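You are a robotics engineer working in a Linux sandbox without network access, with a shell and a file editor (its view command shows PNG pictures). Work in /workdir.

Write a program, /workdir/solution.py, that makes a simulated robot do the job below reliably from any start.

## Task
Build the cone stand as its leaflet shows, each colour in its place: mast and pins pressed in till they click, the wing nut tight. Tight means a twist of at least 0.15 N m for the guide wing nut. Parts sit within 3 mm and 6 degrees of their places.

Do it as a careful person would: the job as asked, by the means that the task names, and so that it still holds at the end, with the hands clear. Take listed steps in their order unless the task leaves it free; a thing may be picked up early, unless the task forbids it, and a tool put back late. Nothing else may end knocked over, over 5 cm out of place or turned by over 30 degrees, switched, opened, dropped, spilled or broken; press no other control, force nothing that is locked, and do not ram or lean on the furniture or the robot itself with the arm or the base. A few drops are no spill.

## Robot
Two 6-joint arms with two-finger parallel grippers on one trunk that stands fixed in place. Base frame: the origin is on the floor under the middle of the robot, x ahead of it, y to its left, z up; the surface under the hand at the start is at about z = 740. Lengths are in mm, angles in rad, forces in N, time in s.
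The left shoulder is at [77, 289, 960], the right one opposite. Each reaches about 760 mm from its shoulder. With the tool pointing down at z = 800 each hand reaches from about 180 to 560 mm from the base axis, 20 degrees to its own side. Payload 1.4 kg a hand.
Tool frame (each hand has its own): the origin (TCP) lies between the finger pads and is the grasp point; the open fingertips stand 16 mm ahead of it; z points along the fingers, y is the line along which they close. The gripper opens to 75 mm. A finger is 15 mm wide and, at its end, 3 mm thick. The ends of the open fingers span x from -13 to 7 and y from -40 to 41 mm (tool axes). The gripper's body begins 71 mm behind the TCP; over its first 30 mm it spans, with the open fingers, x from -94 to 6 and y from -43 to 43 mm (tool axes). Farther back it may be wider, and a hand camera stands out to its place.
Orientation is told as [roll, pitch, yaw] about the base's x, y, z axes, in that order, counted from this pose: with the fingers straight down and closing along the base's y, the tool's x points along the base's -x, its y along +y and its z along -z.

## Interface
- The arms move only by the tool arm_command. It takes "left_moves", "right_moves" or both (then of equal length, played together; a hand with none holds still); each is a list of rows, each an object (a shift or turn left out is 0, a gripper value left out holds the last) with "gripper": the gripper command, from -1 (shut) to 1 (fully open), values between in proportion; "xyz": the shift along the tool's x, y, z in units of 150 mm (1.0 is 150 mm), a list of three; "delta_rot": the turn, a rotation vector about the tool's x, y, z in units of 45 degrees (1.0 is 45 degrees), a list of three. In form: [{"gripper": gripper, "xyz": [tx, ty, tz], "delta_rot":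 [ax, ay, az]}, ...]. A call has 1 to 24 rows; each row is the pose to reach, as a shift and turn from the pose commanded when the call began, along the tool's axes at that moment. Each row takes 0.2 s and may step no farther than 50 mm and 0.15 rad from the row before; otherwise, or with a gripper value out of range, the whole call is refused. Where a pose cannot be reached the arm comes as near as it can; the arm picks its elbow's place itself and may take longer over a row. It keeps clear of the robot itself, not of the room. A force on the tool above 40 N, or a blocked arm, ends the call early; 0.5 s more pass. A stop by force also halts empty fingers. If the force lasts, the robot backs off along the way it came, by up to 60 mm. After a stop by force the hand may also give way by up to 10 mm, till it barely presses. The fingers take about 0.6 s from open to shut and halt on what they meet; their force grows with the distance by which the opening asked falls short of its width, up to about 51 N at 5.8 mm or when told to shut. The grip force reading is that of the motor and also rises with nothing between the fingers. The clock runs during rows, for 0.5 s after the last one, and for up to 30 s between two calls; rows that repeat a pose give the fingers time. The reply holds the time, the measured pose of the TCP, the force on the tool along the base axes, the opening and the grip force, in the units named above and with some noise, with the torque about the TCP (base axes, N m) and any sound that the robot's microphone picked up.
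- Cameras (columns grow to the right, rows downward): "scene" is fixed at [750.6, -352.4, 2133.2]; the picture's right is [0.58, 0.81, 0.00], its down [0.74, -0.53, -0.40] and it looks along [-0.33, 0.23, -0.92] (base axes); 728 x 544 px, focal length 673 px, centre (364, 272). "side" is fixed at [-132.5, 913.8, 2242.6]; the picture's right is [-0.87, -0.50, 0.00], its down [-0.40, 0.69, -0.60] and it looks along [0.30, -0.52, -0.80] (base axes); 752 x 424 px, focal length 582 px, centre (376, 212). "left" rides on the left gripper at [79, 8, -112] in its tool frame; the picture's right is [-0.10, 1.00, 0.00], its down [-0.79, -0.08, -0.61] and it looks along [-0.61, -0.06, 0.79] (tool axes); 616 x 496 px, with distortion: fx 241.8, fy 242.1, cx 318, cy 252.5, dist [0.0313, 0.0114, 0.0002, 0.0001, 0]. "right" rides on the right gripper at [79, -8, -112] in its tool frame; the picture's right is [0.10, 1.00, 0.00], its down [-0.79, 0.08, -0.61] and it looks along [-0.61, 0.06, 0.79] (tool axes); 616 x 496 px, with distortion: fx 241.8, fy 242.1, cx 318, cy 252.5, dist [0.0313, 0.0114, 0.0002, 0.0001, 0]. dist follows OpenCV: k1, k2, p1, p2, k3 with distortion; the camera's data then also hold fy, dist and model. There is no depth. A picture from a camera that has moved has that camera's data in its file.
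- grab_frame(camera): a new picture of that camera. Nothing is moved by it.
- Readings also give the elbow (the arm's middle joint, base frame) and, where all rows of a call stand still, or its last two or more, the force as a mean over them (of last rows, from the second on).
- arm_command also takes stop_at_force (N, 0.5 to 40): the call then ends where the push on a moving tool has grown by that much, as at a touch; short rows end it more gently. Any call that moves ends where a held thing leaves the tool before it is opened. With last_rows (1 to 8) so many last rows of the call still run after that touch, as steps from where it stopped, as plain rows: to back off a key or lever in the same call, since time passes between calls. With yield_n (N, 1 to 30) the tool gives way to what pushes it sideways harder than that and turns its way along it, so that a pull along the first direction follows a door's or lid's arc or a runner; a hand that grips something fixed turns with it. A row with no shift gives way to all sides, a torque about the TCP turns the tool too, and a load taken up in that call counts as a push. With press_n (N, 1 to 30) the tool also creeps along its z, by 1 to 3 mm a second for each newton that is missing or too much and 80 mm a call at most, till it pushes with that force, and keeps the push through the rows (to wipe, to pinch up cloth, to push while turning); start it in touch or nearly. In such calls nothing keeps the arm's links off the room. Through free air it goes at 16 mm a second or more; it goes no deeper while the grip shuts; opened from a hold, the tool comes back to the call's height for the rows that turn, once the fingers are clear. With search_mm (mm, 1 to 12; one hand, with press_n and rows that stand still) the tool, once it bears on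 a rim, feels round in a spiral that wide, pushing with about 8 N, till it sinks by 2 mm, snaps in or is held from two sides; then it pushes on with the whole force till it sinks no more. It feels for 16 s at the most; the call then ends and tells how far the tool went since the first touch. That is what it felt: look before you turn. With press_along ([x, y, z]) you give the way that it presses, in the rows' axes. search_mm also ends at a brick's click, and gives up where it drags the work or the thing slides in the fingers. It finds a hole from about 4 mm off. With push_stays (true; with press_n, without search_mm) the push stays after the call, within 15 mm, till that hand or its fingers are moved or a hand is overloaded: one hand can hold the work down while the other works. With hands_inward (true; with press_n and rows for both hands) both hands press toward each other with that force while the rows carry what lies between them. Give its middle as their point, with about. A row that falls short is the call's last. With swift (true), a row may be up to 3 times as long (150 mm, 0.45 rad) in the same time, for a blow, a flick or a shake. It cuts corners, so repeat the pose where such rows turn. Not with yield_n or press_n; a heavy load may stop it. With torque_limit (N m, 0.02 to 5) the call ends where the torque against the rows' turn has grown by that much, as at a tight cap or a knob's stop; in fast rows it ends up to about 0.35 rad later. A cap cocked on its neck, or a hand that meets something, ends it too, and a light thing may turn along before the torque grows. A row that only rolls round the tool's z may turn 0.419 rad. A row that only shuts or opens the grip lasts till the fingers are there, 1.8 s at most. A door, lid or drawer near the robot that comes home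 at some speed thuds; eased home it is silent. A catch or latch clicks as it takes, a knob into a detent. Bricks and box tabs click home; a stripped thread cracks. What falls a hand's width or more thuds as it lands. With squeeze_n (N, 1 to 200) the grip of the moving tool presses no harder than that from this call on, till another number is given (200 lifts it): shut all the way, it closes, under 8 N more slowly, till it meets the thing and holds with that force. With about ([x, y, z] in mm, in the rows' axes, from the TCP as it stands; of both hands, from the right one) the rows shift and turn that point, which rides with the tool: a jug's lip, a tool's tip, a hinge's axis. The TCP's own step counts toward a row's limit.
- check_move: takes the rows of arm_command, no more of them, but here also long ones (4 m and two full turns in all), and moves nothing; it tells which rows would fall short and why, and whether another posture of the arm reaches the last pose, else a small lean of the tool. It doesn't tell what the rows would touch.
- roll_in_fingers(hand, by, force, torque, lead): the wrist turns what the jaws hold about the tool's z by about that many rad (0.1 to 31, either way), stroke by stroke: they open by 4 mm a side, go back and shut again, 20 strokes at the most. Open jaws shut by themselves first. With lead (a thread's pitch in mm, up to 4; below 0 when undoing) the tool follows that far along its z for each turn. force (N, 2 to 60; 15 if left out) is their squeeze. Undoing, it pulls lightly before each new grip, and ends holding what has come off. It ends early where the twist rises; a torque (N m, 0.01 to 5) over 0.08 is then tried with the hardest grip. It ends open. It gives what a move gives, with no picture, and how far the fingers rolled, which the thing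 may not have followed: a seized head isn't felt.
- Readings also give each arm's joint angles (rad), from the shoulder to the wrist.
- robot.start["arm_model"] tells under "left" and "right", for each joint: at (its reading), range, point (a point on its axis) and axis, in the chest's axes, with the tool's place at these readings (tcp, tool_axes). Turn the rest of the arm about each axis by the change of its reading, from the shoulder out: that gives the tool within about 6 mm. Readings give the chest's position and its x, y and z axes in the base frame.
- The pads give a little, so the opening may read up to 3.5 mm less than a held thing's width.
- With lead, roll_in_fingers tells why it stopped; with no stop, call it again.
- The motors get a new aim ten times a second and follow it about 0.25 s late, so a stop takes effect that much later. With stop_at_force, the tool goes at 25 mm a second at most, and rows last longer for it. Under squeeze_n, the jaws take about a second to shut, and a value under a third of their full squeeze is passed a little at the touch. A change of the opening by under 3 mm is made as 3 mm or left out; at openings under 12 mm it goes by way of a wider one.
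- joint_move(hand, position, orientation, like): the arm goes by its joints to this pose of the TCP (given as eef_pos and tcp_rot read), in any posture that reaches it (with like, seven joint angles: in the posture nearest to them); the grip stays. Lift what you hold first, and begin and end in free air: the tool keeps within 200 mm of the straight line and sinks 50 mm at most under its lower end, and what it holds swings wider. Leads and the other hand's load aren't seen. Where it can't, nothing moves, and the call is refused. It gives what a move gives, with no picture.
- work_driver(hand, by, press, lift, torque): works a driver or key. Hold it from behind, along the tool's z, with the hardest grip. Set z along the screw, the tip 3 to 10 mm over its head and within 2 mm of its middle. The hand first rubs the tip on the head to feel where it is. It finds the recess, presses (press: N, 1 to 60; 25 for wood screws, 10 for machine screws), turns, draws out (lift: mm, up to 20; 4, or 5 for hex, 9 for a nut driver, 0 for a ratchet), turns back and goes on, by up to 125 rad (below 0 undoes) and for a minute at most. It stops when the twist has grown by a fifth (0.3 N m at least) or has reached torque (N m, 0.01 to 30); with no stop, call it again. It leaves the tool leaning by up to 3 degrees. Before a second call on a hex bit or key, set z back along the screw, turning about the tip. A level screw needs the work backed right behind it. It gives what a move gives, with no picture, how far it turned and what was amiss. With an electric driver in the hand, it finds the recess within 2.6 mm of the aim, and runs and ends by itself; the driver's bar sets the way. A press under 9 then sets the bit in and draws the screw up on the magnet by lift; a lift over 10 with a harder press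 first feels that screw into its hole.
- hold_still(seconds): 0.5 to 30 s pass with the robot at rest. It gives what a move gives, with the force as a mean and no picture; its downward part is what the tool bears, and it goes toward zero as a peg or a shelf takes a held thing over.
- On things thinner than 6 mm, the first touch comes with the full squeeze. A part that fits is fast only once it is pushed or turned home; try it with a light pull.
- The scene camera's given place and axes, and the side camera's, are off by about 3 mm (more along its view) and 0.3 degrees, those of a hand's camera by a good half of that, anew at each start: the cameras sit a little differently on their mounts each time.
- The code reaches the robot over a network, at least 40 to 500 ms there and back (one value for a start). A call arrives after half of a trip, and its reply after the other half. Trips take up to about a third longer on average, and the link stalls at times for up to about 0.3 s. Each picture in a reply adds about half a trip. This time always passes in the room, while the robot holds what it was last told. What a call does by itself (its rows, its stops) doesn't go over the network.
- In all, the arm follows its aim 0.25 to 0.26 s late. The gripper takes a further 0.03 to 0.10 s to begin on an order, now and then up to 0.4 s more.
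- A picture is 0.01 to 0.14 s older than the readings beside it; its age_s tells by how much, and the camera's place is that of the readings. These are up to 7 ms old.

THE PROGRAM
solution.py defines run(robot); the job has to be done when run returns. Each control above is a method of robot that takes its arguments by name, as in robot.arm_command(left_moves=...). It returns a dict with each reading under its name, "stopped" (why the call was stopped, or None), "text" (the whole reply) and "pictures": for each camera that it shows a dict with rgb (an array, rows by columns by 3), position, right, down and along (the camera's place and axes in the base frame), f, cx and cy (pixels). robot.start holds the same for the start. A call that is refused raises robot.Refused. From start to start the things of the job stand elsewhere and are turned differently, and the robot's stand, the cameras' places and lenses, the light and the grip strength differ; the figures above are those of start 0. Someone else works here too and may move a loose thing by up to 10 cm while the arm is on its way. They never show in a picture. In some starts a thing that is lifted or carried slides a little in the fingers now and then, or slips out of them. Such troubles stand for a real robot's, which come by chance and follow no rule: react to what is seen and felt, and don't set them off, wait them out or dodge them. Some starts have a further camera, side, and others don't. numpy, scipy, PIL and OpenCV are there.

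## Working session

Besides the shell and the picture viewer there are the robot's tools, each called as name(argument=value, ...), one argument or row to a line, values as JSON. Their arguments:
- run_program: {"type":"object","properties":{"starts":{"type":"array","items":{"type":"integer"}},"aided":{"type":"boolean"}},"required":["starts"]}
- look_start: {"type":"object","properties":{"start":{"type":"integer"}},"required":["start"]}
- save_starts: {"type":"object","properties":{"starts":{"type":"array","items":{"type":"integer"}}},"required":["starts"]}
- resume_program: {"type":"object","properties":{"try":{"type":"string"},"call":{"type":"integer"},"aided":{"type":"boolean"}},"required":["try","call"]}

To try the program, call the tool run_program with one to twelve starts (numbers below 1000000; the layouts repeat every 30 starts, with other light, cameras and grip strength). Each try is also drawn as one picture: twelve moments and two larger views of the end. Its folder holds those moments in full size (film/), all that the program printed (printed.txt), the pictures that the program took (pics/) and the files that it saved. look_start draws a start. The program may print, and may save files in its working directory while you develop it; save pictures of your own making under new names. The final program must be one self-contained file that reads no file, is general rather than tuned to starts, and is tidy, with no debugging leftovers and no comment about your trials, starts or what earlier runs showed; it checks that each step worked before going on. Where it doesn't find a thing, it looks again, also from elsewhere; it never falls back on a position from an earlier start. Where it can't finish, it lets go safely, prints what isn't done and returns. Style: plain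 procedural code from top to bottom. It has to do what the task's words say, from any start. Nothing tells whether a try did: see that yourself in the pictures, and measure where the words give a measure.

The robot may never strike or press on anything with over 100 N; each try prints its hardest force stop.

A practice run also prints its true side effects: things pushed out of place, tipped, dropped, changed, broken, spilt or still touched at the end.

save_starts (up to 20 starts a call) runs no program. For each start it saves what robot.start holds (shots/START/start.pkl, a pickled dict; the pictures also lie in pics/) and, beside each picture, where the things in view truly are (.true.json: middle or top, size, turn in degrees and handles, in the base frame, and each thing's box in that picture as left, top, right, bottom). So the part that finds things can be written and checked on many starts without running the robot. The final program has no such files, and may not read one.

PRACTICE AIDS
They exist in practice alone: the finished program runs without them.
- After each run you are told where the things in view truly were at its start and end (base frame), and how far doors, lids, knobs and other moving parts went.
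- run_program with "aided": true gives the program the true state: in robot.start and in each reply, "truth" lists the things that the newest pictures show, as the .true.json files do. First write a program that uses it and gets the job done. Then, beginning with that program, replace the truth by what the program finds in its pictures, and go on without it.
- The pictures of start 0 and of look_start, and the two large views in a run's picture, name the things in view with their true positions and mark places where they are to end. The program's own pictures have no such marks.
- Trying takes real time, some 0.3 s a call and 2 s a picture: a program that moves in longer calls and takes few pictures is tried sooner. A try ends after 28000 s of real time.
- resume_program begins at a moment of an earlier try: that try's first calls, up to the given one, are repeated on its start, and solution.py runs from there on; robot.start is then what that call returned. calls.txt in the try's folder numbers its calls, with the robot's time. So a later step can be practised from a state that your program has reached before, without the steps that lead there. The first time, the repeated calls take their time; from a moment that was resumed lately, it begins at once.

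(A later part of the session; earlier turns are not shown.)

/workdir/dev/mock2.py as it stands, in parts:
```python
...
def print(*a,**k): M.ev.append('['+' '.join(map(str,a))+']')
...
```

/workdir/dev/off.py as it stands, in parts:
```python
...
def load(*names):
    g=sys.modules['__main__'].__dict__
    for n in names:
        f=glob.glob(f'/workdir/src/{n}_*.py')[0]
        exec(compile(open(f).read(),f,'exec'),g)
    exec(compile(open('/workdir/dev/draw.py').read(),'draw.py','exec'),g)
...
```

View /tmp/a.png

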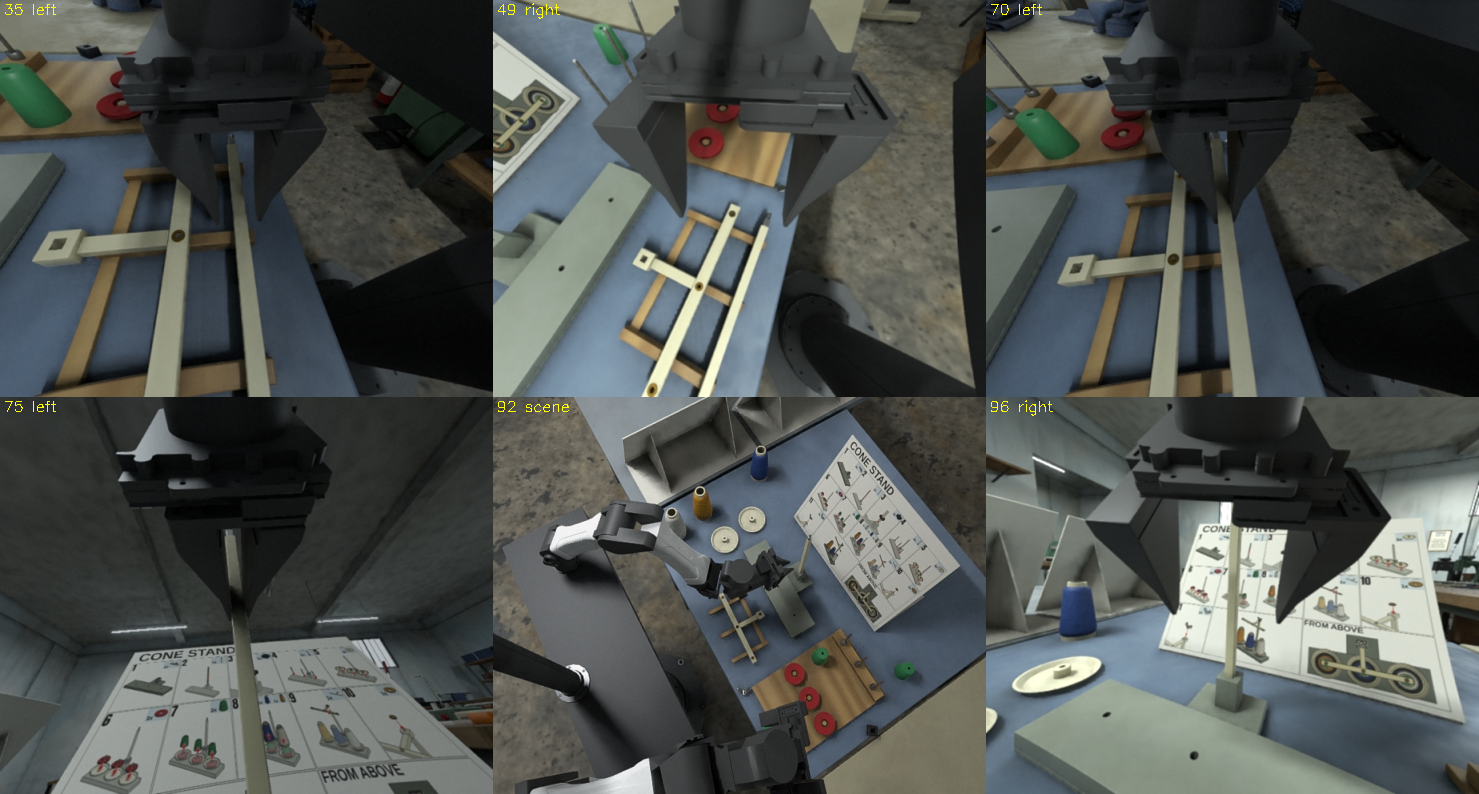

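```bash
cd /workdir && wc -l src/*.py && cat src/h_nut.py && cat dev/x14.py && cat /tmp/p.py
```

```text
   163 src/a_geometry.py
   254 src/b_shapes.py
   731 src/c_vision.py
   276 src/d_motion.py
   236 src/e_survey.py
   198 src/f_grasp.py
   343 src/g_job.py
   138 src/h_nut.py
    28 src/i_run.py
  2367 total


# ---------------------------------------------------------------- the wing nut
# No hand can stand upright over the stud, so the hand leans and swings round it, a quarter of a turn at a time.

THREAD = 0.8
ROUND_WINGS = 48.0
TIGHT = 0.4  # N m as read, the friction of the joints included


def about_stud(seat, tool, angles):
    """The tool's poses as it turns about the stud."""
    return seat_pose(seat) @ turn(Z, angles) @ inverse(seat_pose(seat)) @ tool


def start_thread(seat):
    """Sets the nut on the stud and turns it in as far as the wrist goes. A light pull tells whether the thread has taken."""
    seat.turns = dict.fromkeys(SIDE, spins(36))
    seat.moves = [shift(z=8), shift(z=21), turn(Z, -20 * DEG) @ shift(z=5), turn(Z, -40 * DEG) @ shift(z=5)]
    arm = take(seat)
    hover(arm, seat)
    watch(arm)
    make_way(arm)
    for aside in ASIDE:
        aim(arm, seat, 11, aside, 0.6)
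        checkpoint('aimed')
        sink(arm, seat, aside, 3, 5)
        tools = about_stud(seat, pose(arm.tool), -np.arange(0, 91, 5) * DEG)
        tools = tools[np.cumprod(reach_room(arm, tools) > 0.02) > 0]
        tools = tools[np.cumprod(hand_gaps(arm, tools, arm.opening, (arm.load, *known('washer', 'mast'))) > 0) > 0]
        if len(tools):
            play(arm, joints_at(arm, tools), touching=True, force=3)
        push(arm, 0)
        low = offset_from(seat, arm.load)
        glide(arm, shift(z=7) @ pose(arm.tool), 3, touching=True)
        log('PULL', 5 * len(tools), low, offset_from(seat, arm.load))
        if offset_from(seat, arm.load)[Z] < low[Z] + 3.5:
            nut = let_go(arm)
            attach(nut, seat.parent)
            nut.built = True
            return nut
    raise Trouble('the nut does not take the thread')


def turning_tools(seat, pitch, yaws, height):
    """The tool's poses with the fingers on both sides of a nut that stands so high."""
    return shift(*seat_pose(seat)[:3, 3]) @ turn(Z, yaws) @ tool_pose((7, 0, height + 3), 0, pitch) @ shift(-6, 0, -16)


def plan_strokes(nut, seat):
    """The arm and pitch for the longest stroke, up to a quarter of a turn, and the yaws along it."""
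    yaws, plans = np.arange(120, -121, -5) * DEG, []
    for arm in world.arms.values():
        for pitch in np.arange(35, 71, 2.5) * DEG:
            tools = turning_tools(seat, pitch, yaws, 0)
            room = np.minimum(reach_room(arm, tools), reach_room(arm, shift(z=7) @ tools))
            gaps = np.zeros(len(yaws))
            if (room > 0.02).any():
                gaps[room > 0.02] = hand_gaps(arm, tools[room > 0.02], ROUND_WINGS, (nut,), other=False)
            costs = np.where(gaps > 0, 0.08 / (abs(room) + 0.03) + 2 / (abs(gaps) + 2), np.inf)
            plans += [(costs[i:i + count].max() + (19 - count) / 2 + abs(pitch - 0.9) + world.variety * world.random.random(),
                       arm, pitch, yaws[i:i + count]) for count in range(9, 20) for i in range(len(yaws) - count)]
    cost, arm, pitch, yaws = min(plans, key=lambda plan: plan[0])
    if np.isinf(cost):
        raise Trouble('no hand gets round the nut')
    log('STROKES', arm.hand, '%.2f' % cost, pitch / DEG, yaws[[0, -1]] / DEG)
    return arm, pitch, yaws


def yaw_of(arm):
    across = pose(arm.tool)[:3, Y]
    return np.arctan2(-across[X], across[Y])


def twist_on(arm, seat):
    """The torque with which the nut holds the hand back."""
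    return (arm.moment + np.cross((pose(arm.tool) - seat_pose(seat))[:3, 3] / 1000, arm.force))[Z]


def stroke(arm, seat, tool_at, last):
    """Turns the nut to the last yaw in a light grip; where it gets stiff, little by little in a hard one. Returns whether it is tight."""
    while yaw_of(arm) > last + 5 * DEG:
        set_grip(arm, 0, squeeze_n=12)
        yaws = np.r_[np.arange(yaw_of(arm) - 5 * DEG, last, -5 * DEG), last, last]
        reply = play(arm, joints_at(arm, tool_at(yaws)), touching=True, torque_limit=0.15)
        log('   stroke w %.1f twist %.2f at %.0f of %.0f' % (arm.opening, twist_on(arm, seat), yaw_of(arm) / DEG, last / DEG), reply['stopped'])
        if not reply['stopped'] and twist_on(arm, seat) < 0.22:
            break
        checkpoint('stiff')
        set_grip(arm, 0, squeeze_n=200)
        for count, yaw in enumerate(np.arange(yaw_of(arm) - DEG, last - 3 * DEG, -1.5 * DEG)):
            play(arm, joints_at(arm, tool_at(np.array([yaw]))), touching=True)
            log('   twist %.2f at %.1f of %.1f' % (twist_on(arm, seat), yaw_of(arm) / DEG, yaw / DEG))
            if twist_on(arm, seat) > TIGHT:
                return True
            if count > 4 and twist_on(arm, seat) < 0.18:
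                break
    return False


def turn_tight(nut, seat):
    arm, pitch, yaws = plan_strokes(nut, seat)
    height = max(offset_from(seat, nut)[Z], 0)
    wings = np.arctan2(pose(nut)[Y, X], pose(nut)[X, X])
    first = yaws[np.argmin(np.maximum(abs(np.sin(2 * (yaws[:-3] - wings))), 0.3))]

    def tool_at(angles):
        return turning_tools(seat, pitch, angles, height)

    make_way(arm)
    arm.opening = ROUND_WINGS
    travel(arm, joints_at(arm, shift(z=25) @ tool_at(first)), ROUND_WINGS)
    review(photograph(arm.hand))
    glide(arm, tool_at(first), 6)
    checkpoint('round')
    for count in range(90):
        settle(arm, tool_at(first), np.zeros(3), np.full(3, 2.5), 2)
        if count % 2 == 0:
            photograph(arm.hand)
        tight = stroke(arm, seat, tool_at, yaws[-1])
        checkpoint('tight') if tight else 0
        push(arm, 0)
        set_grip(arm, ROUND_WINGS)
        if tight:
            break
        height, first = max(height - THREAD * (first - yaws[-1]) / (2 * np.pi), 0), yaws[0]
        play(arm, joints_at(arm, tool_at(np.r_[np.linspace(yaw_of(arm), first, 14)[1:], first])))
    glide(arm, shift(z=25) @ pose(arm.tool), 6)
    if not tight:
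        raise Trouble('the nut does not get tight')


def screw_on(seat):
    nut = start_thread(seat)
    checkpoint('started')
    turn_tight(nut, seat)
    photograph('left', 'right')
    return nut
def which(robot):
    y=robot.start['left_eef_pos'][1]
    return min({302.1:6,191.8:7,243.8:9,217.8:22,174.7:25,61.1:3,107.7:2,105.7:0}.items(),key=lambda e:abs(e[0]-y))[1]
_pick=pick_up
def pick_up(hold):
    _pick(hold)
_do=do
def do(*s):
    DEV.k+=1
    if DEV.k<=len(world.done): return world.done[DEV.k-1]
    log('STEP',s[1]); world.variety=0; r=s[0](make_seat(s[1],s[2],shift(*s[3:]))) if s[1] in ('nut',) else _do(*s); world.done.append(r); checkpoint('done '+s[1]); return r
def body(robot):
    if not hasattr(world,'base'): set_up(robot); world.which=which(robot); survey(); world.done=[]; checkpoint('survey')
    DEV.k=0; DEV.cap=330; base=world.base
    if world.which in (3,2,25):
        for y in PIN_PLACES:
            pin=do(press_in,'pin',base,0,y,20); do(slip_on,'dish',pin,0,0,8)
            try: do(slip_on,'pad',pin,0,0,11)
            except Trouble as t:
                log('TROUBLE',t); DEV.k-=1
                for a in world.arms.values():
                    if a.load: return
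            if y==0: break
    else:
        mast=do(press_in,'mast',base,75,0,11)
        do(slip_on,'guide',mast,0,0,MAST_LENGTH); do(slip_on,'washer',mast,0,0,MAST_LENGTH+12); do(screw_on,'nut',mast,0,0,MAST_LENGTH+14)
import sys; sys.path.insert(0,'/workdir/dev'); import rp,time,json
DEV.shots=False
t=ck('/workdir/runs/029_start9/ck_0019.bin' if os.path.exists('/workdir/runs/029_start9/ck_0019.bin') else [l.strip() for l in open('/workdir/worlds/list') if '029_start9' in l][0]); world.variety=0
K=lambda k:[x for x in world.things if x.kind==k][0]
mast,nut=K('mast'),K('nut'); put(mast,shift(75,0,11),np.zeros(6),world.base); put(K('guide'),shift(z=215),np.zeros(6),mast); put(K('washer'),shift(z=227),np.zeros(6),mast)
for c,y in zip(CONE_COLOURS,PIN_PLACES): put(K(c),shift(0,y,37),np.zeros(6),world.base)
seat=make_seat('nut',mast,shift(z=229)); put(nut,seat.local,np.zeros(6),mast); b0=pose(world.base); rest=[(x,x.local) for x in known() if x.parent is None and x.kind not in('base','trunk')]
import glob; o=[]
for s in range(30):
    d=json.load(open(glob.glob(f'/workdir/shots/{s}/**/*scene.true.json',recursive=True)[0])); d=d if isinstance(d,list) else d.get('things',d)
    b=[e for e in d if e['name']=='stand base'][0]; yaw=(b.get('turn',b.get('turned'))+90)*DEG
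    world.base.local=shift(b['middle'][0],b['middle'][1],740)@turn(Z,yaw)@shift(-30)
    for x,l in rest: x.local=shift(*(pose(world.base)-b0)[:3,3]*(1,1,0))@l
    try: arm,p,y=plan_strokes(nut,seat); o.append('%d:%s %.0f p%.0f c%s'%(s,arm.hand[0],(y[0]-y[-1])/DEG,p/DEG,DEV.lines[-1].split()[3]))
    except Trouble: o.append('%d:--'%s)
print(' | '.join(o))
```

```bash
cd /workdir && cat src/g_job.py src/i_run.py
```

```text
# ---------------------------------------------------------------- picking up

def set_grip(arm, opening, rows=1, **options):
    return command(arm, np.tile(arm.q + arm.lead, (rows, 1)), opening, **options)


def grasp_pose(hold):
    """The tool's pose for this hold, and whether the fingertips are on the floor in it."""
    how, T = hold.how, pose(hold.thing)
    tool = T @ hold.pick @ how.poses[hold.grip]
    lift = floor_lift(hold.thing, T, tool, how.openings[hold.grip])
    return shift(z=lift) @ tool, lift > 1


def find_swing(arm, picture):
    """Follows a load that has swung far about the line between the fingertips."""
    thing, pivot = arm.load, shift(*arm.grip_point)
    angles = np.arange(-90, 91, 3) * DEG
    swung = pivot @ turn(Y, angles) @ inverse(pivot) @ thing.local
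    mark_taken(picture, ())
    scores = match([picture], thing.model, pose(arm.tool) @ swung, 1.5)
    log('  swing %.0f %.2f gain %.2f' % (angles[scores.argmax()] / DEG, scores.max(), scores.max() - scores[abs(angles) < 7 * DEG].max()))
    if scores.max() > scores[abs(angles) < 7 * DEG].max() + 0.12:
        thing.local = swung[scores.argmax()]
        loosen(thing, doubt((1, 0, 1), (0, 3, 0)), inverse(thing.local) @ pivot)


def check_load(arm, picture=None):
    """Looks where the thing sits in the fingers, in which it may have slid, and at what lies round it."""
    thing, gripped = arm.load, inverse(arm.nominal)
    picture = picture or photograph(arm.hand)[0]
    loosen(thing, doubt((0.25, 0.1, 0.25), (0.1, 0.3, 0.2)), gripped)
    quality, amount = fit([picture], [thing], trial=True).get(thing, (1, 0))
    if quality < 0.6:
        find_swing(arm, picture)
        home_in(thing, [picture], doubt((3, 0.3, 3), (1, 5, 2)), gripped)
    review([picture])
    log('in hand', show(thing.local @ gripped), sig(thing, arm.tool))


def close_on(hold):
    """Reaches for the thing, keeping an eye on it, and shuts the fingers on it."""
    thing, arm, how = hold.thing, hold.arm, hold.how
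    world.work = thing
    make_way(arm)
    arm.opening = opening = how.openings[hold.grip]
    planned, on_floor = grasp_pose(hold)
    travel(arm, joints_at(arm, planned @ shift(z=-REACH_IN)), opening)
    for back in (14, 2):
        picture, = photograph(arm.hand)
        seen = review([picture])
        log('moved', show(inverse(planned) @ grasp_pose(hold)[0]), sig(thing, arm.tool))
        if thing not in seen and not thing.built:
            lose(thing, 'is not where it was')
        if np.linalg.norm(pose_step(inverse(planned) @ grasp_pose(hold)[0]) / doubt(8, 10)) > 1:
            raise Trouble(f'the {thing.kind} has moved')
        glide(arm, grasp_pose(hold)[0] @ shift(z=-back))
    settle(arm, grasp_pose(hold)[0], np.zeros(3), np.array([1.8, 1.8, how.leeway]))
    if on_floor:
        glide(arm, shift(z=-2) @ grasp_pose(hold)[0], 3, touching=True)
    arm.width, arm.nominal = how.widths[hold.grip], inverse(how.poses[hold.grip])
    arm.grip_point = np.array([0, 0, how.aheads[hold.grip]])
    log('off', show(inverse(grasp_pose(hold)[0]) @ pose(arm.tool)))
    set_grip(arm, how.pinch, squeeze_n=how.squeeze)


def draw_back(arm, opening):
    set_grip(arm, opening)
    glide(arm, pose(arm.tool) @ shift(z=-REACH_IN), 7)


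def pick_up(hold):
    thing, arm, how = hold.thing, hold.arm, hold.how
    close_on(hold)
    if not -4 < arm.opening - (how.pinch or arm.width) < 2.5:
        draw_back(arm, how.openings[hold.grip])
        lose(thing, 'was missed by the fingers')
    arm.load, thing.model = thing, MODELS.get('held ' + thing.kind, thing.model)
    attach(thing, arm.tool, hold.pick)
    loosen(thing, doubt((0.4, 3, 0.4), (5, 0.5, 3)), inverse(arm.nominal))
    glide(arm, shift(z=lift_for(thing)) @ pose(arm.tool), 5)
    thing.perch, thing.caught = None, False
    assume(thing, arm.tool, arm.nominal, doubt((50, 0.3, 50), (0.7, 90, 1)), inverse(arm.nominal))
    check_load(arm)


def let_go(arm):
    """Eases off, opens the fingers and draws them back."""
    push(arm, 0)
    thing, arm.load = arm.load, None
    attach(thing, None)
    thing.model = MODELS[thing.kind]
    draw_back(arm, arm.width + LET_GO)
    return thing


def lay_down(arm, T):
    travel(arm, joints_at(arm, shift(z=20) @ T @ inverse(arm.load.local)))
    check_load(arm)
    for height in (6, -1):
        glide(arm, shift(z=height) @ T @ inverse(arm.load.local), 4, touching=height < 0)
    return let_go(arm)


def hold_for_laying(arm, T):
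    return present_hold(arm, T, HANDLING[arm.load.kind].alike, [shift(z=25)], 0.5)


def take(seat):
    """Gets a part into a hand that can bring it to the seat, by way of the table if need be.
    Returns the arm, and notes in the seat by which turn it suits the grip."""
    for _ in range(4):
        if not any(arm.load for arm in world.arms.values()):
            hold = plan_pick(take_stock(seat.kind), seat)
            log('PLAN', seat.kind, hold.arm.hand, hold.grip, '%.1f' % hold.cost, show(grasp_pose(hold)[0]))
            pick_up(hold)
        arm = next(arm for arm in world.arms.values() if arm.load)
        onward = present_hold(arm, seat_pose(seat), seat.turns[arm.hand], seat.moves, 0)
        if onward:
            seat.turn = onward.turn
            return arm
        plans = (plan_stop(arm.load, lambda T, _: hold_for_laying(arm, T), seat, caution) for caution in (1, 0.5, 0))
        hold, T = next(filter(None, plans), (None, None))
        if not hold:
            break
        log('STOP', show(T))
        thing = lay_down(arm, T @ hold.turn)
        thing.last_seen = middle_of(thing)
        examine(thing, thing.last_seen, 30)
    raise Trouble(f'no good grip on the {seat.kind}')


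# ---------------------------------------------------------------- putting in place

def tool_over(arm, seat, height, aside=(0, 0)):
    """The tool's pose that holds its load so high over the seat."""
    return seat_pose(seat) @ shift(*aside, height) @ seat.turn @ inverse(arm.load.local)


def tip_of(thing):
    return np.array([[0, 0, thing.model.skin[:, Z].min()]])


def offset_from(seat, thing):
    """Where the thing's lower end is, counted from where it belongs."""
    return (apply(inverse(seat_pose(seat)) @ pose(thing), tip_of(thing)) - tip_of(thing))[0]


def aim(arm, seat, height, aside=(0, 0), slack=0.8):
    settle(arm, tool_over(arm, seat, height, aside), apply(arm.load.local, tip_of(arm.load))[0], np.array([slack, slack, 2.5]))


# A soft arm slides forward as it meets something, so the tries close round a seat begin behind it.
ASIDE = np.vstack([[0, 0, 0], 1.4 * round_about(6)[[3, 4, 2, 5, 1, 0]],
                   2.8 * round_about(10)[[5, 7, 3, 6, 4, 8, 2, 9, 1, 0]]])[:, :2] - (0.6, 0)


def hover(arm, seat):
    """Brings the load over its seat, and down to just above where it enters."""
    height = HANDLING[seat.kind].entry
    make_way(arm)
    travel(arm, joints_at(arm, tool_over(arm, seat, height + 16)))
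    for above, slack in ((8, 3.0), (4, HANDLING[seat.kind].slack)):
        check_load(arm)
        log('rel', offset_from(seat, arm.load), sig(arm.load, seat.parent))
        if np.linalg.norm(offset_from(seat, arm.load)[:2]) > 25:
            raise Trouble('the stand has moved')
        aim(arm, seat, height + above, ASIDE[0], slack)
    checkpoint('above ' + arm.load.kind)


def watch(arm):
    """Has the other hand's camera look at the load's lower end from the side."""
    point = apply(pose(arm.load), tip_of(arm.load))[0]
    own = unit(pose(world.cameras[arm.hand])[:3, 3] - point)
    picture = look_at(world.arms[OTHER[arm.hand]], point, 150, [own], steep=0.4)
    if picture:
        check_load(arm, picture)


def sink(arm, seat, aside, force, bottom=-1.0):
    """Slides the load down as far as a push of this force takes it. Returns its height over the seat."""
    height = offset_from(seat, arm.load)[Z]
    entry = HANDLING[seat.kind].entry
    drop = max(height - entry, 1.5) + 2.5
    while height > bottom:
        drop = min(height + 4, drop)
        glide(arm, tool_over(arm, seat, height - drop, aside), 4, touching=True)
        free = height - offset_from(seat, arm.load)[Z] > 0.6 * drop
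        if not free:
            push(arm, force, 1)
        if not free and force > 5:
            push(arm, 0)
        before, (*aside, height) = height, offset_from(seat, arm.load)
        drop = 5 if height > entry - 4 else 15 if free and height > 25 else 10
        log('   sink', np.r_[aside, height])
        if before - height < 2:
            break
    return height


def lower(arm, seat, enough, force=3.0, bottom=-1.0):
    """Lowers the load to its seat. Where it catches, it is lifted a little and tried again close by."""
    height = sink(arm, seat, ASIDE[0], force, bottom)
    for count, aside in enumerate(ASIDE):
        if height < enough:
            return
        glide(arm, shift(z=4) @ pose(arm.tool), 4)
        if count in (0, 7):
            loosen(seat.parent, doubt(0, (0.7, 0.7, 0)) * (seat.parent is not world.base))
            watch(arm)
            log('rel', offset_from(seat, arm.load), sig(arm.load, seat.parent))
        aim(arm, seat, offset_from(seat, arm.load)[Z], aside, 0.6)
        height = sink(arm, seat, aside, force, bottom)
    draw_out(arm, seat)
    raise Trouble(f'the {seat.kind} does not go into its place')


def draw_out(arm, seat):
    glide(arm, shift(z=HANDLING[seat.kind].entry + 12 - offset_from(seat, arm.load)[Z]) @ pose(arm.tool), 5)


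def find_caught(thing, seat, pictures):
    """Looks for a part that has caught somewhere over its seat, so that it can be taken off again."""
    heights = np.repeat(np.arange(2, HANDLING[seat.kind].entry + 8, 2.0), 150)
    steps = world.random.normal(size=(len(heights), 6)) * doubt((2, 2, 1), (10, 10, 0))
    tried = shift(z=heights) @ seat.local @ step_pose(steps)
    for picture in pictures:
        mark_taken(picture, ())
    put(thing, tried[match(pictures, thing.model, pose(seat.parent) @ tried, 2).argmax()], doubt(1, 3), seat.parent)
    home_in(thing, pictures, doubt(1.5, (5, 5, 1)))
    quality, amount = fit(pictures[-1:], [thing]).get(thing, (0, 0))
    log('CAUGHT?', '%.2f/%.0f' % (quality, amount), show(inverse(seat_pose(seat)) @ pose(thing)))
    attach(thing, None)
    thing.caught = quality > 0.53 and amount > 20
    return thing.caught


def confirm(arm, thing, seat, clicked=False):
    """Checks that the thing has come to rest in its seat: by its edges in one picture, or else by its colour in several.
    From then on it is a landmark."""
    sigmas = doubt((0.4, 0.4, 0.5), 1) if clicked else doubt((0.6, 0.6, 4), 1.5)
    pictures, colours, clear_view = [], [], False
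    for steep in (None, 0.8, 0.5):
        put(thing, seat.local, sigmas, seat.parent)
        picture = look_from_near(middle_of(thing), 170, steep=steep) if steep else photograph(arm.hand)[0]
        if not picture:
            continue
        mark_taken(picture, ())
        pictures.append(picture)
        colours.append(colour_match(picture, thing.model, pose(thing)[None])[0])
        home_in(thing, [picture], sigmas)
        quality, amount = fit([picture]).get(thing, (0, 0))
        log('CONFIRM', thing.kind, '%.2f/%.0f %.2f' % (quality, amount, colours[-1]), show(inverse(seat_pose(seat)) @ pose(thing)), sig(thing, seat.parent))
        if quality > 0.53 and amount > 20 and np.linalg.norm(offset_from(seat, thing)) < 5:
            break
        clear_view |= amount > 60
    else:
        if (clear_view or np.mean(colours) < -0.1) and not clicked:
            if find_caught(thing, seat, pictures):
                raise Trouble(f'the {seat.kind} has caught on its way down')
            lose(thing, 'has not come to rest in its place')
        put(thing, seat.local, sigmas, seat.parent)
    thing.built = True
    return thing


# ---------------------------------------------------------------- the steps

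def press_in(seat):
    """Mast and pins are pressed ever harder till the click is heard."""
    arm = take(seat)
    hover(arm, seat)
    clicks = world.clicks
    entered = 0.72 * HANDLING[seat.kind].entry
    lower(arm, seat, entered, 8, 5)
    for force in (13, 17, 21, 25, 29, 33):
        if world.clicks > clicks or push(arm, force)['stopped']:
            break
    thing = let_go(arm)
    if world.clicks == clicks:
        thing.perch = Record(parent=None, local=pose(thing))
        raise Trouble(f'the {seat.kind} does not click')
    return confirm(arm, thing, seat, clicked=True)


def slip_on(seat):
    """Parts that only have to be slid down to their seat."""
    how = HANDLING[seat.kind]
    low = make_seat(seat.kind, seat.parent, shift(z=how.short) @ seat.local)
    arm = take(low)
    hover(arm, low)
    if how.short:
        glide(arm, tool_over(arm, low, 11), 8)
        check_load(arm)
        aim(arm, low, 8, ASIDE[0])
    lower(arm, low, how.enough)
    return confirm(arm, let_go(arm), seat)


def slide_collar(seat):
    """The hand can only follow the collar down the mast if it leans well back. So it lets the collar turn in a light grip."""
    collar = next(thing for thing in world.things if thing.kind == 'collar')
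    leaning = np.array([hold[0] for hold in grips([(0, 0, 9)], range(56, 80, 2), 10, 26, 0)])
    top = make_seat('collar', seat.parent, shift(z=COLLAR_SLIDE) @ seat.local)

    def way_down(arm, T, spin, stop):
        """The leaning grip with the most room from the top of the mast to so high over the seat, or None."""
        costs = holds_at(arm, collar, T @ shift(z=stop), spin[None], shift(z=np.linspace(20, COLLAR_SLIDE - stop, 5)),
                         leaning, np.full(len(leaning), 26 + LET_GO), 0.5).costs
        return leaning[costs.argmin()] if np.isfinite(costs.min()) else None

    for stop in (0, 15, 30, 60):
        top.turns = {hand: np.array([spin for spin in spins(4) if way_down(arm, seat_pose(seat), spin, stop) is not None])
                     for hand, arm in world.arms.items()}
        if any(np.isfinite(holds.costs).any() for holds in seat_holds(collar, top, 0.5).values()):
            break
    arm = take(top)
    hover(arm, top)
    lower(arm, top, 8)
    low = make_seat('collar', seat.parent, shift(z=stop) @ seat.local)
    low.turn = top.turn
    grip = way_down(arm, seat_pose(seat), low.turn, stop)
    if grip is None:
        draw_out(arm, top)
        raise Trouble('no room to lead the collar down')
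    log('stop', stop, 'grip', show(grip), 'had', show(inverse(collar.local)))
    set_grip(arm, 0, squeeze_n=4)
    pivot = shift(*arm.grip_point)
    lean = pose_step(collar.local @ grip)[4]
    glide(arm, pose(arm.tool) @ pivot @ turn(Y, lean) @ inverse(pivot), 5, touching=True)
    collar.local, arm.nominal = pivot @ turn(Y, -lean) @ inverse(pivot) @ collar.local, inverse(grip)
    loosen(collar, doubt((1.5, 0, 1.5), (0, 3, 0)), grip)
    check_load(arm)
    log('rel', offset_from(low, collar))
    checkpoint('pivoted')
    lower(arm, low, 25)
    return confirm(arm, let_go(arm), seat)


COLLAR_SLIDE = 156.0


# ---------------------------------------------------------------- the job

def do(step, kind, parent, x, y, z):
    """Carries out a step and returns the part. After a mishap it begins anew, with more and more variety in the choice of grips."""
    for attempt in range(7):
        world.variety = 0.4 * attempt
        try:
            return step(make_seat(kind, parent, shift(x, y, z)))
        except Trouble as trouble:
            print(f'{kind}: {trouble}')
            log('TROUBLE', trouble)
            checkpoint('trouble')
    raise Trouble(f'the {kind} is not in its place')


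def build():
    base = world.base
    mast = do(press_in, 'mast', base, 75, 0, 11)
    do(slide_collar, 'collar', mast, 0, 0, 34)
    pins = [do(press_in, 'pin', base, 0, y, 20) for y in PIN_PLACES]
    for kinds, height in ((('dish',) * 3, 8), (('pad',) * 3, 11), (('holder',) * 3, 24), (CONE_COLOURS, 17)):
        for kind, pin in zip(kinds, pins):
            do(slip_on, kind, pin, 0, 0, height)
    do(slip_on, 'guide', mast, 0, 0, MAST_LENGTH)
    do(slip_on, 'washer', mast, 0, 0, MAST_LENGTH + 12)
    do(screw_on, 'nut', mast, 0, 0, MAST_LENGTH + 14)
```

```bash
cd /workdir && cat src/d_motion.py
```

```text
# ---------------------------------------------------------------- room to move

def gaps_to(thing, centres, radii):
    """The gap between a thing and each ball."""
    shape = thing.model
    local = apply(inverse(pose(thing)), centres)
    gaps = np.linalg.norm(local - shape.middle, axis=-1) - shape.radius
    near = gaps - radii < 40
    gaps[near] = np.maximum.reduceat(local[near] @ shape.planes[:, :3].T - shape.planes[:, 3], shape.firsts, 1).min(1)
    return gaps - radii


def hand_gaps(arm, tools, opening, skip=(), other=True, berth=5.0):
    """The room round the hand and arm at each of these reachable tool poses. All but the fingers get a berth."""
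    balls = hand_balls(arm.hand, opening)
    balls[2 * len(FINGER_BALLS):, 3] += berth
    frames = true_links(arm, joints_at(arm, tools))
    hand, (centres, radii) = apply(tools, balls[:, :3]), arm_balls(frames)
    own = np.concatenate([apply(frames[0], COLUMN), apply(frames[1], LINK_BALLS[1][:, :3])], 1)
    gaps = (np.linalg.norm(hand[:, ::-3, None] - own[:, None], axis=3).min(2) - balls[::-3, 3]).min(1) - 62
    return np.minimum(gaps, ball_gaps(arm, np.concatenate([hand, centres], 1), np.r_[balls[:, 3], radii + berth], skip, other))


def ball_gaps(arm, centres, radii, skip=(), other=True):
    gaps = np.full(len(centres), 40.0)
    low, high = centres.min((0, 1)) - 100, centres.max((0, 1)) + 100
    for thing in known():
        middle = apply(pose(thing), thing.model.middle[None])[0]
        if thing not in skip and np.linalg.norm(np.clip(middle, low, high) - middle) < thing.model.radius:
            gaps = np.minimum(gaps, gaps_to(thing, centres, radii).min(1))
    if other:
        others, sizes = robot_balls(world.arms[OTHER[arm.hand]])
        for centre, size in zip(others, sizes):
            if (centre > low).all() and (centre < high).all():
                gaps = np.minimum(gaps, (np.linalg.norm(centres - centre, axis=2) - radii).min(1) - size - 8)
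    return gaps


def path_gaps(arm, joints):
    """The room round the arm and what it holds at each of these true joint angles."""
    tools = true_links(arm, joints)[6] @ arm.tool.local
    load = arm.load
    gaps = hand_gaps(arm, tools, arm.opening, (load,))
    if load:
        gaps = np.minimum(gaps, ball_gaps(arm, apply(tools @ load.local, load.model.skin), 0.0, (load,)))
    return gaps


def reach_room(arm, tools):
    return joint_room(readings_for(arm, joints_at(arm, tools)))


def between(arm, a, b, step, turn_step):
    """Joint angles from a to b, so many that the tool and wrist step no farther than given."""
    tools = links(arm.hand, np.linspace(a, b, 13))[6]
    steps = pose_step(inverse(tools[:-1]) @ tools[1:])
    count = 12 * max(np.linalg.norm(steps[:, :3], axis=1).max() / step, np.linalg.norm(steps[:, 3:], axis=1).max() / turn_step)
    return np.linspace(a, b, int(max(count, abs(b - a).max() / turn_step)) + 2)[1:]


def route(arm, goal, margin=18.0):
    """Corners, as true joint angles, of a free way to the goal. Close to its ends less room will do."""
    start = true_joints(arm, arm.q)
    ends = np.array([start, goal])
    end_tools, end_gaps = links(arm.hand, ends)[6], path_gaps(arm, ends)

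    def free(a, b):
        joints = between(arm, a, b, 14, 0.07)
        apart = inverse(end_tools)[:, None] @ links(arm.hand, joints)[6]
        distances = np.linalg.norm(apart[..., :3, 3], axis=-1) + 40 * np.linalg.norm(apart[..., :3, :3] - np.eye(3), axis=(2, 3))
        return (path_gaps(arm, joints) > np.minimum(margin, (end_gaps[:, None] - 2 + 0.15 * distances).min(0))).all()

    def exits(end, tool):
        count = 50
        rises = world.random.uniform((-150, -60, 0), (40, 60, 220), (count, 3)) * np.linspace(0.25, 1.2, count)[:, None]
        rises[:4] = (0, 0, 40), (0, 0, 90), (-30, 0, 150), -80 * tool[:3, Z]
        pitches = world.random.uniform(0, 0.6, count) * (np.arange(count) >= 4)
        joints = np.vstack([np.r_[end[0], PARKED[1:]], solve_joints(arm.hand, shift(*rises.T) @ tool @ turn(Y, -pitches))])
        joints = joints[joint_room(joints) > 0.03]
        return joints[path_gaps(arm, joints) > margin / 2][:20]

    if free(start, goal):
        return [goal]
    nodes = np.vstack([ends, exits(start, end_tools[0]), exits(goal, end_tools[1])])
    lengths = np.linalg.norm(nodes[:, None] - nodes, axis=2) + 0.3
    lengths[0, 1] = lengths[1, 0] = np.inf
    cleared, failures = np.zeros(lengths.shape, bool), np.zeros(len(nodes))
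    for _ in range(120):
        distances, previous = dijkstra(lengths + ~cleared * (failures[:, None] + failures), indices=1, return_predecessors=True)
        if np.isinf(distances[0]):
            break
        way = [0]
        while way[-1] != 1:
            way.append(previous[way[-1]])
        for i, j in zip(way, way[1:]):
            if not (cleared[i, j] or free(nodes[i], nodes[j])):
                lengths[i, j] = lengths[j, i] = np.inf
                failures[[i, j]] += 0.3
                break
            cleared[i, j] = cleared[j, i] = True
        else:
            return list(nodes[way[1:]])
    return None


# ---------------------------------------------------------------- moving

FRICTION = np.array([[0.26, 0.1, 0.1, 0.3, 0.36, 0.28], [0, 0.065, 0.045, 0.15, 0, 0]]) * DEG  # idle, and per N m of load
STIFFNESS = np.array([80.0, 80, 80, 10, 10, 10])  # N m per rad
PARKED = np.array([-1.4, -0.5, 1.75, 1.0, np.pi / 2, 0.0])


def in_short_steps(arm, commands):
    """Steps that are too long for one row are halved."""
    chain = np.vstack([arm.q + arm.lead, commands])
    tools = links(arm.hand, chain)[6]
    steps = pose_step(inverse(tools[:-1]) @ tools[1:])
    long = (np.linalg.norm(steps[:, :3], axis=1) > 48) | (np.linalg.norm(steps[:, 3:], axis=1) > 0.145)
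    return np.insert(commands, np.flatnonzero(long), (chain[:-1] + chain[1:])[long] / 2, 0)


def rows_for(arm, commands, opening=None):
    """The rows of a call for these joint angles."""
    steps = pose_step(inverse(links(arm.hand, arm.q + arm.lead)[6]) @ links(arm.hand, commands)[6])
    rows = [{'xyz': (step[:3] / 150).tolist(), 'delta_rot': (step[3:] / (np.pi / 4)).tolist()} for step in steps]
    if opening is not None:
        rows[0]['gripper'] = float(np.clip(opening / 37.5 - 1, -1, 1))
    return rows


def lose(thing, why):
    thing.last_seen, thing.misses = pose(thing)[:3, 3], 2
    thing.local, thing.parent, thing.model, thing.caught = None, None, MODELS[thing.kind], False
    for arm in world.arms.values():
        arm.load = None if arm.load is thing else arm.load
    raise Trouble(f'the {thing.kind} {why}')


def command(arm, commands, opening=None, **options):
    """One call. The lead is how far the command lies beyond the readings."""
    commands = in_short_steps(arm, commands)
    try:
        reply = note(world.robot.arm_command(**{arm.hand + '_moves': rows_for(arm, commands, opening)}, **options))
    except world.robot.Refused as refusal:
        raise Trouble(f'a move of the {arm.hand} arm was refused ({refusal})')
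    world.clicks += 'snap' in reply['text'] or 'click' in reply['text']
    short = re.search(r'out of reach.*?row (\d+)', reply['text'])
    last = min(int(short.group(1)), len(commands)) - 1 if short else -1
    arm.lead = np.zeros(6) if reply['stopped'] else np.clip(commands[last], JOINT_LOW, JOINT_HIGH) - arm.q
    reply['stopped'] = reply['stopped'] or bool(short)
    if arm.load and arm.opening < 0.4 * arm.width:
        lose(arm.load, 'has left the fingers')
    return reply


def bearing(arm, q, force):
    """How far each soft joint must be commanded ahead for the gripped point to push straight down with that force."""
    lever = links(arm.hand, q)[6][:3, :3] @ arm.grip_point
    return jacobian(arm.hand, q).T @ np.r_[0, 0, -force, np.cross(lever, (0, 0, -force))] / 1000 / STIFFNESS


def play(arm, joints, opening=None, touching=False, force=0.0, **options):
    """Leads the arm through true joint angles, a row each, making up for friction and play. Ends at a stop.
    In free air, most of what the arm then falls short by is put down to its droop."""
    for part in np.array_split(joints, 1 + (len(joints) - 1) // 20):
        before, slack, commands = true_joints(arm, arm.q), arm.slack, []
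        frictions = FRICTION[0] + FRICTION[1] * abs(weight_torques(arm.hand, part))
        lead = arm.lead
        for wanted, reading, friction in zip(part, readings_for(arm, part), frictions):
            lead = np.clip(lead + 3 * (wanted - before), -friction, friction)
            slack = np.clip(slack + (wanted - before) / (0.1 * DEG), -1, 1)
            commands.append(reading + lead + arm.errors[2] * (slack - arm.slack) + bearing(arm, reading, force))
            before = wanted
        reply = command(arm, np.array(commands), opening, **options)
        if reply['stopped']:
            break
        if not touching:
            arm.lead = 0.7 * lead + 0.3 * arm.lead
    return reply


def push(arm, force, drop=0.0):
    """Pushes straight down from where the tool is, or from so much lower."""
    goal = arm.q + np.linalg.solve(jacobian(arm.hand, arm.q), (0, 0, -drop, 0, 0, 0)) + bearing(arm, arm.q, force)
    return command(arm, np.vstack([between(arm, arm.q + arm.lead, goal, 12, 0.05), goal, goal]))


def travel(arm, goal, opening=None):
    """Goes through free air to true joint angles."""
    for _ in range(3):
        corners = None if np.isnan(goal).any() else route(arm, goal) or route(arm, goal, 12) or route(arm, goal, 7)
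        if corners is None:
            raise Trouble(f'no free way for the {arm.hand} arm')
        legs = [between(arm, a, b, 36, 0.11) for a, b in zip([true_joints(arm, arm.q)] + corners, corners)]
        if not play(arm, np.vstack([np.vstack([leg, leg[-1]]) for leg in legs]), opening)['stopped']:
            return
    raise Trouble(f'the {arm.hand} arm is held up')


def glide(arm, T, step=10.0, **options):
    """Moves the tool straight to T."""
    here = pose(arm.tool)
    way = pose_step(inverse(here) @ T)
    count = int(max(np.linalg.norm(way[:3]) / step, np.linalg.norm(way[3:]) / (0.006 * step))) + 1
    joints = joints_at(arm, blend(here, T, np.arange(1, count + 1) / count))
    if joint_room(joints).min() < -0.04:
        raise Trouble(f'the {arm.hand} arm cannot reach')
    return play(arm, np.vstack([joints, joints[-1]]), **options)


def settle(arm, T, point, slack, tries=4):
    """Glides to T again and again till a point of the tool is within the slack, given along the base's axes."""
    for _ in range(tries):
        off = apply(pose(arm.tool), point[None])[0] - apply(T, point[None])[0]
        log('      off', off)
        if np.linalg.norm(off / slack) < 1:
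            return True
        glide(arm, T, 5)
    return False


def fold(arm, swing=-0.35):
    """Folds the arm up, swung outward at least so far."""
    if arm.q[0] > swing + 0.1 or abs(arm.q - PARKED)[1:].max() > 0.2:
        travel(arm, np.r_[swing, PARKED[1:]])


def make_way(arm):
    fold(world.arms[OTHER[arm.hand]])


# ---------------------------------------------------------------- looking

def sight_lines_free(eyes, points, arm):
    """For each eye, the share of the points that neither a thing nor this arm hides."""
    starts, ends = np.repeat(eyes, len(points), 0), np.tile(points, (len(eyes), 1))
    hidden = np.any([hidden_by(thing, starts, ends, 0.5) for thing in known()], 0)
    rays = ends - starts
    for centre, radius in zip(*robot_balls(arm)):
        nearest = np.clip(np.sum(rays * (centre - starts), 1) / np.sum(rays * rays, 1), 0, 1)
        hidden |= np.linalg.norm(starts + nearest[:, None] * rays - centre, axis=1) < radius
    return 1 - hidden.reshape(len(eyes), -1).mean(1)


def view_poses(arm, point, distances, pitches):
    """Tool poses from which the hand's camera has the point in the clear part of its picture."""
    yaws, pitches, distances, rises = (a.ravel() for a in np.meshgrid(np.arange(0, 360, 15) * DEG, np.array(pitches) * DEG,
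                                                                    distances, (0.25, 0.6)))
    seen = apply(world.cameras[arm.hand].local, unit(np.c_[0 * rises, -rises, 1 + 0 * rises]) * distances[:, None])
    tools = tool_pose(point, yaws, pitches) @ shift(*-seen.T)
    return tools[reach_room(arm, tools) > 0.08]


def look_at(arm, point, distance=200.0, unlike=(), steep=1.0):
    """Takes a picture of the place from a free spot, if it can from another direction than the given ones."""
    tools = view_poses(arm, point, distance * np.array([1, 1.25, 1.6]), (-15, 0, 15, 30, 45, 60))
    if not len(tools):
        return None
    eyes = (tools @ world.cameras[arm.hand].local)[:, :3, 3]
    sights = unit(eyes - point)
    joints = joints_at(arm, tools)
    costs = (np.linalg.norm(eyes - point, axis=1) / distance + 1.5 * abs(steep - sights[:, Z]) + 0.15 * abs(joints - arm.q).max(1)
             - 2 * sight_lines_free(eyes, point + 12 * round_about(4) + (0, 0, 25 * (steep == 1)), world.arms[OTHER[arm.hand]]))
    for direction in unlike:
        costs += 3 * np.maximum(abs(sights @ direction) - 0.5, 0) ** 2 + 6 * np.maximum(sights @ direction - 0.85, 0)
    order = np.argsort(costs)[:200]
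    for i in order[path_gaps(arm, joints[order]) > 25][:4]:
        if route(arm, joints[i]):
            travel(arm, joints[i])
            picture, = photograph(arm.hand)
            aim_roughly(picture)
            picture.direction = sights[i]
            return picture
    return None
```

```bash
cd /workdir && sed -i "s/yaw=(b.get('turn',b.get('turned'))+90)\*DEG/yaw=(b['yaw']+90)*DEG/; s/b\['middle'\]/b['centre']/g" /tmp/p.py && python3 - <<'E'
import json,glob
for s in (0,6,22):
    d=json.load(open(glob.glob(f'/workdir/shots/{s}/**/*scene.true.json',recursive=True)[0])); d=d if isinstance(d,list) else d.get('things',d)
    print([e for e in d if e['name']=='stand base'])
E
OMP_NUM_THREADS=1 timeout 550 python3 /tmp/p.py
```

```text
[{'name': 'stand base', 'centre': [431.0, -78.0, 762.0], 'size': [290.0, 140.0, 45.0], 'yaw': -87.0, 'tilt': 0, 'foot_top_z': [740.0, 785.0], 'box': [307, 288, 436, 398]}]
[{'name': 'stand base', 'centre': [573.0, 83.0, 762.0], 'size': [290.0, 140.0, 45.0], 'yaw': -91.0, 'tilt': 0, 'foot_top_z': [740.0, 785.0], 'box': [250, 187, 400, 301]}]
[{'name': 'stand base', 'centre': [588.0, -38.0, 762.0], 'size': [290.0, 140.0, 45.0], 'yaw': -93.0, 'tilt': 0, 'foot_top_z': [740.0, 785.0], 'box': [370, 196, 475, 332]}]
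0:r 90 p52 c0.36 | 1:r 90 p52 c0.39 | 2:r 90 p52 c0.60 | 3:r 90 p52 c0.35 | 4:r 90 p55 c0.72 | 5:r 90 p52 c0.50 | 6:l 80 p55 c2.07 | 7:r 90 p52 c0.41 | 8:l 90 p55 c0.65 | 9:l 90 p52 c0.51 | 10:r 90 p52 c0.44 | 11:l 90 p52 c0.37 | 12:r 90 p55 c0.72 | 13:r 90 p52 c0.63 | 14:r 90 p52 c0.40 | 15:r 90 p52 c0.36 | 16:l 90 p52 c0.45 | 17:r 90 p55 c0.67 | 18:l 90 p52 c0.37 | 19:r 90 p52 c0.41 | 20:r 90 p55 c0.63 | 21:l 90 p52 c0.57 | 22:r 70 p55 c3.01 | 23:r 90 p55 c1.07 | 24:r 90 p52 c0.39 | 25:l 90 p52 c0.38 | 26:r 90 p52 c0.53 | 27:r 90 p52 c0.37 | 28:r 90 p55 c0.76 | 29:r 90 p52 c0.45
```

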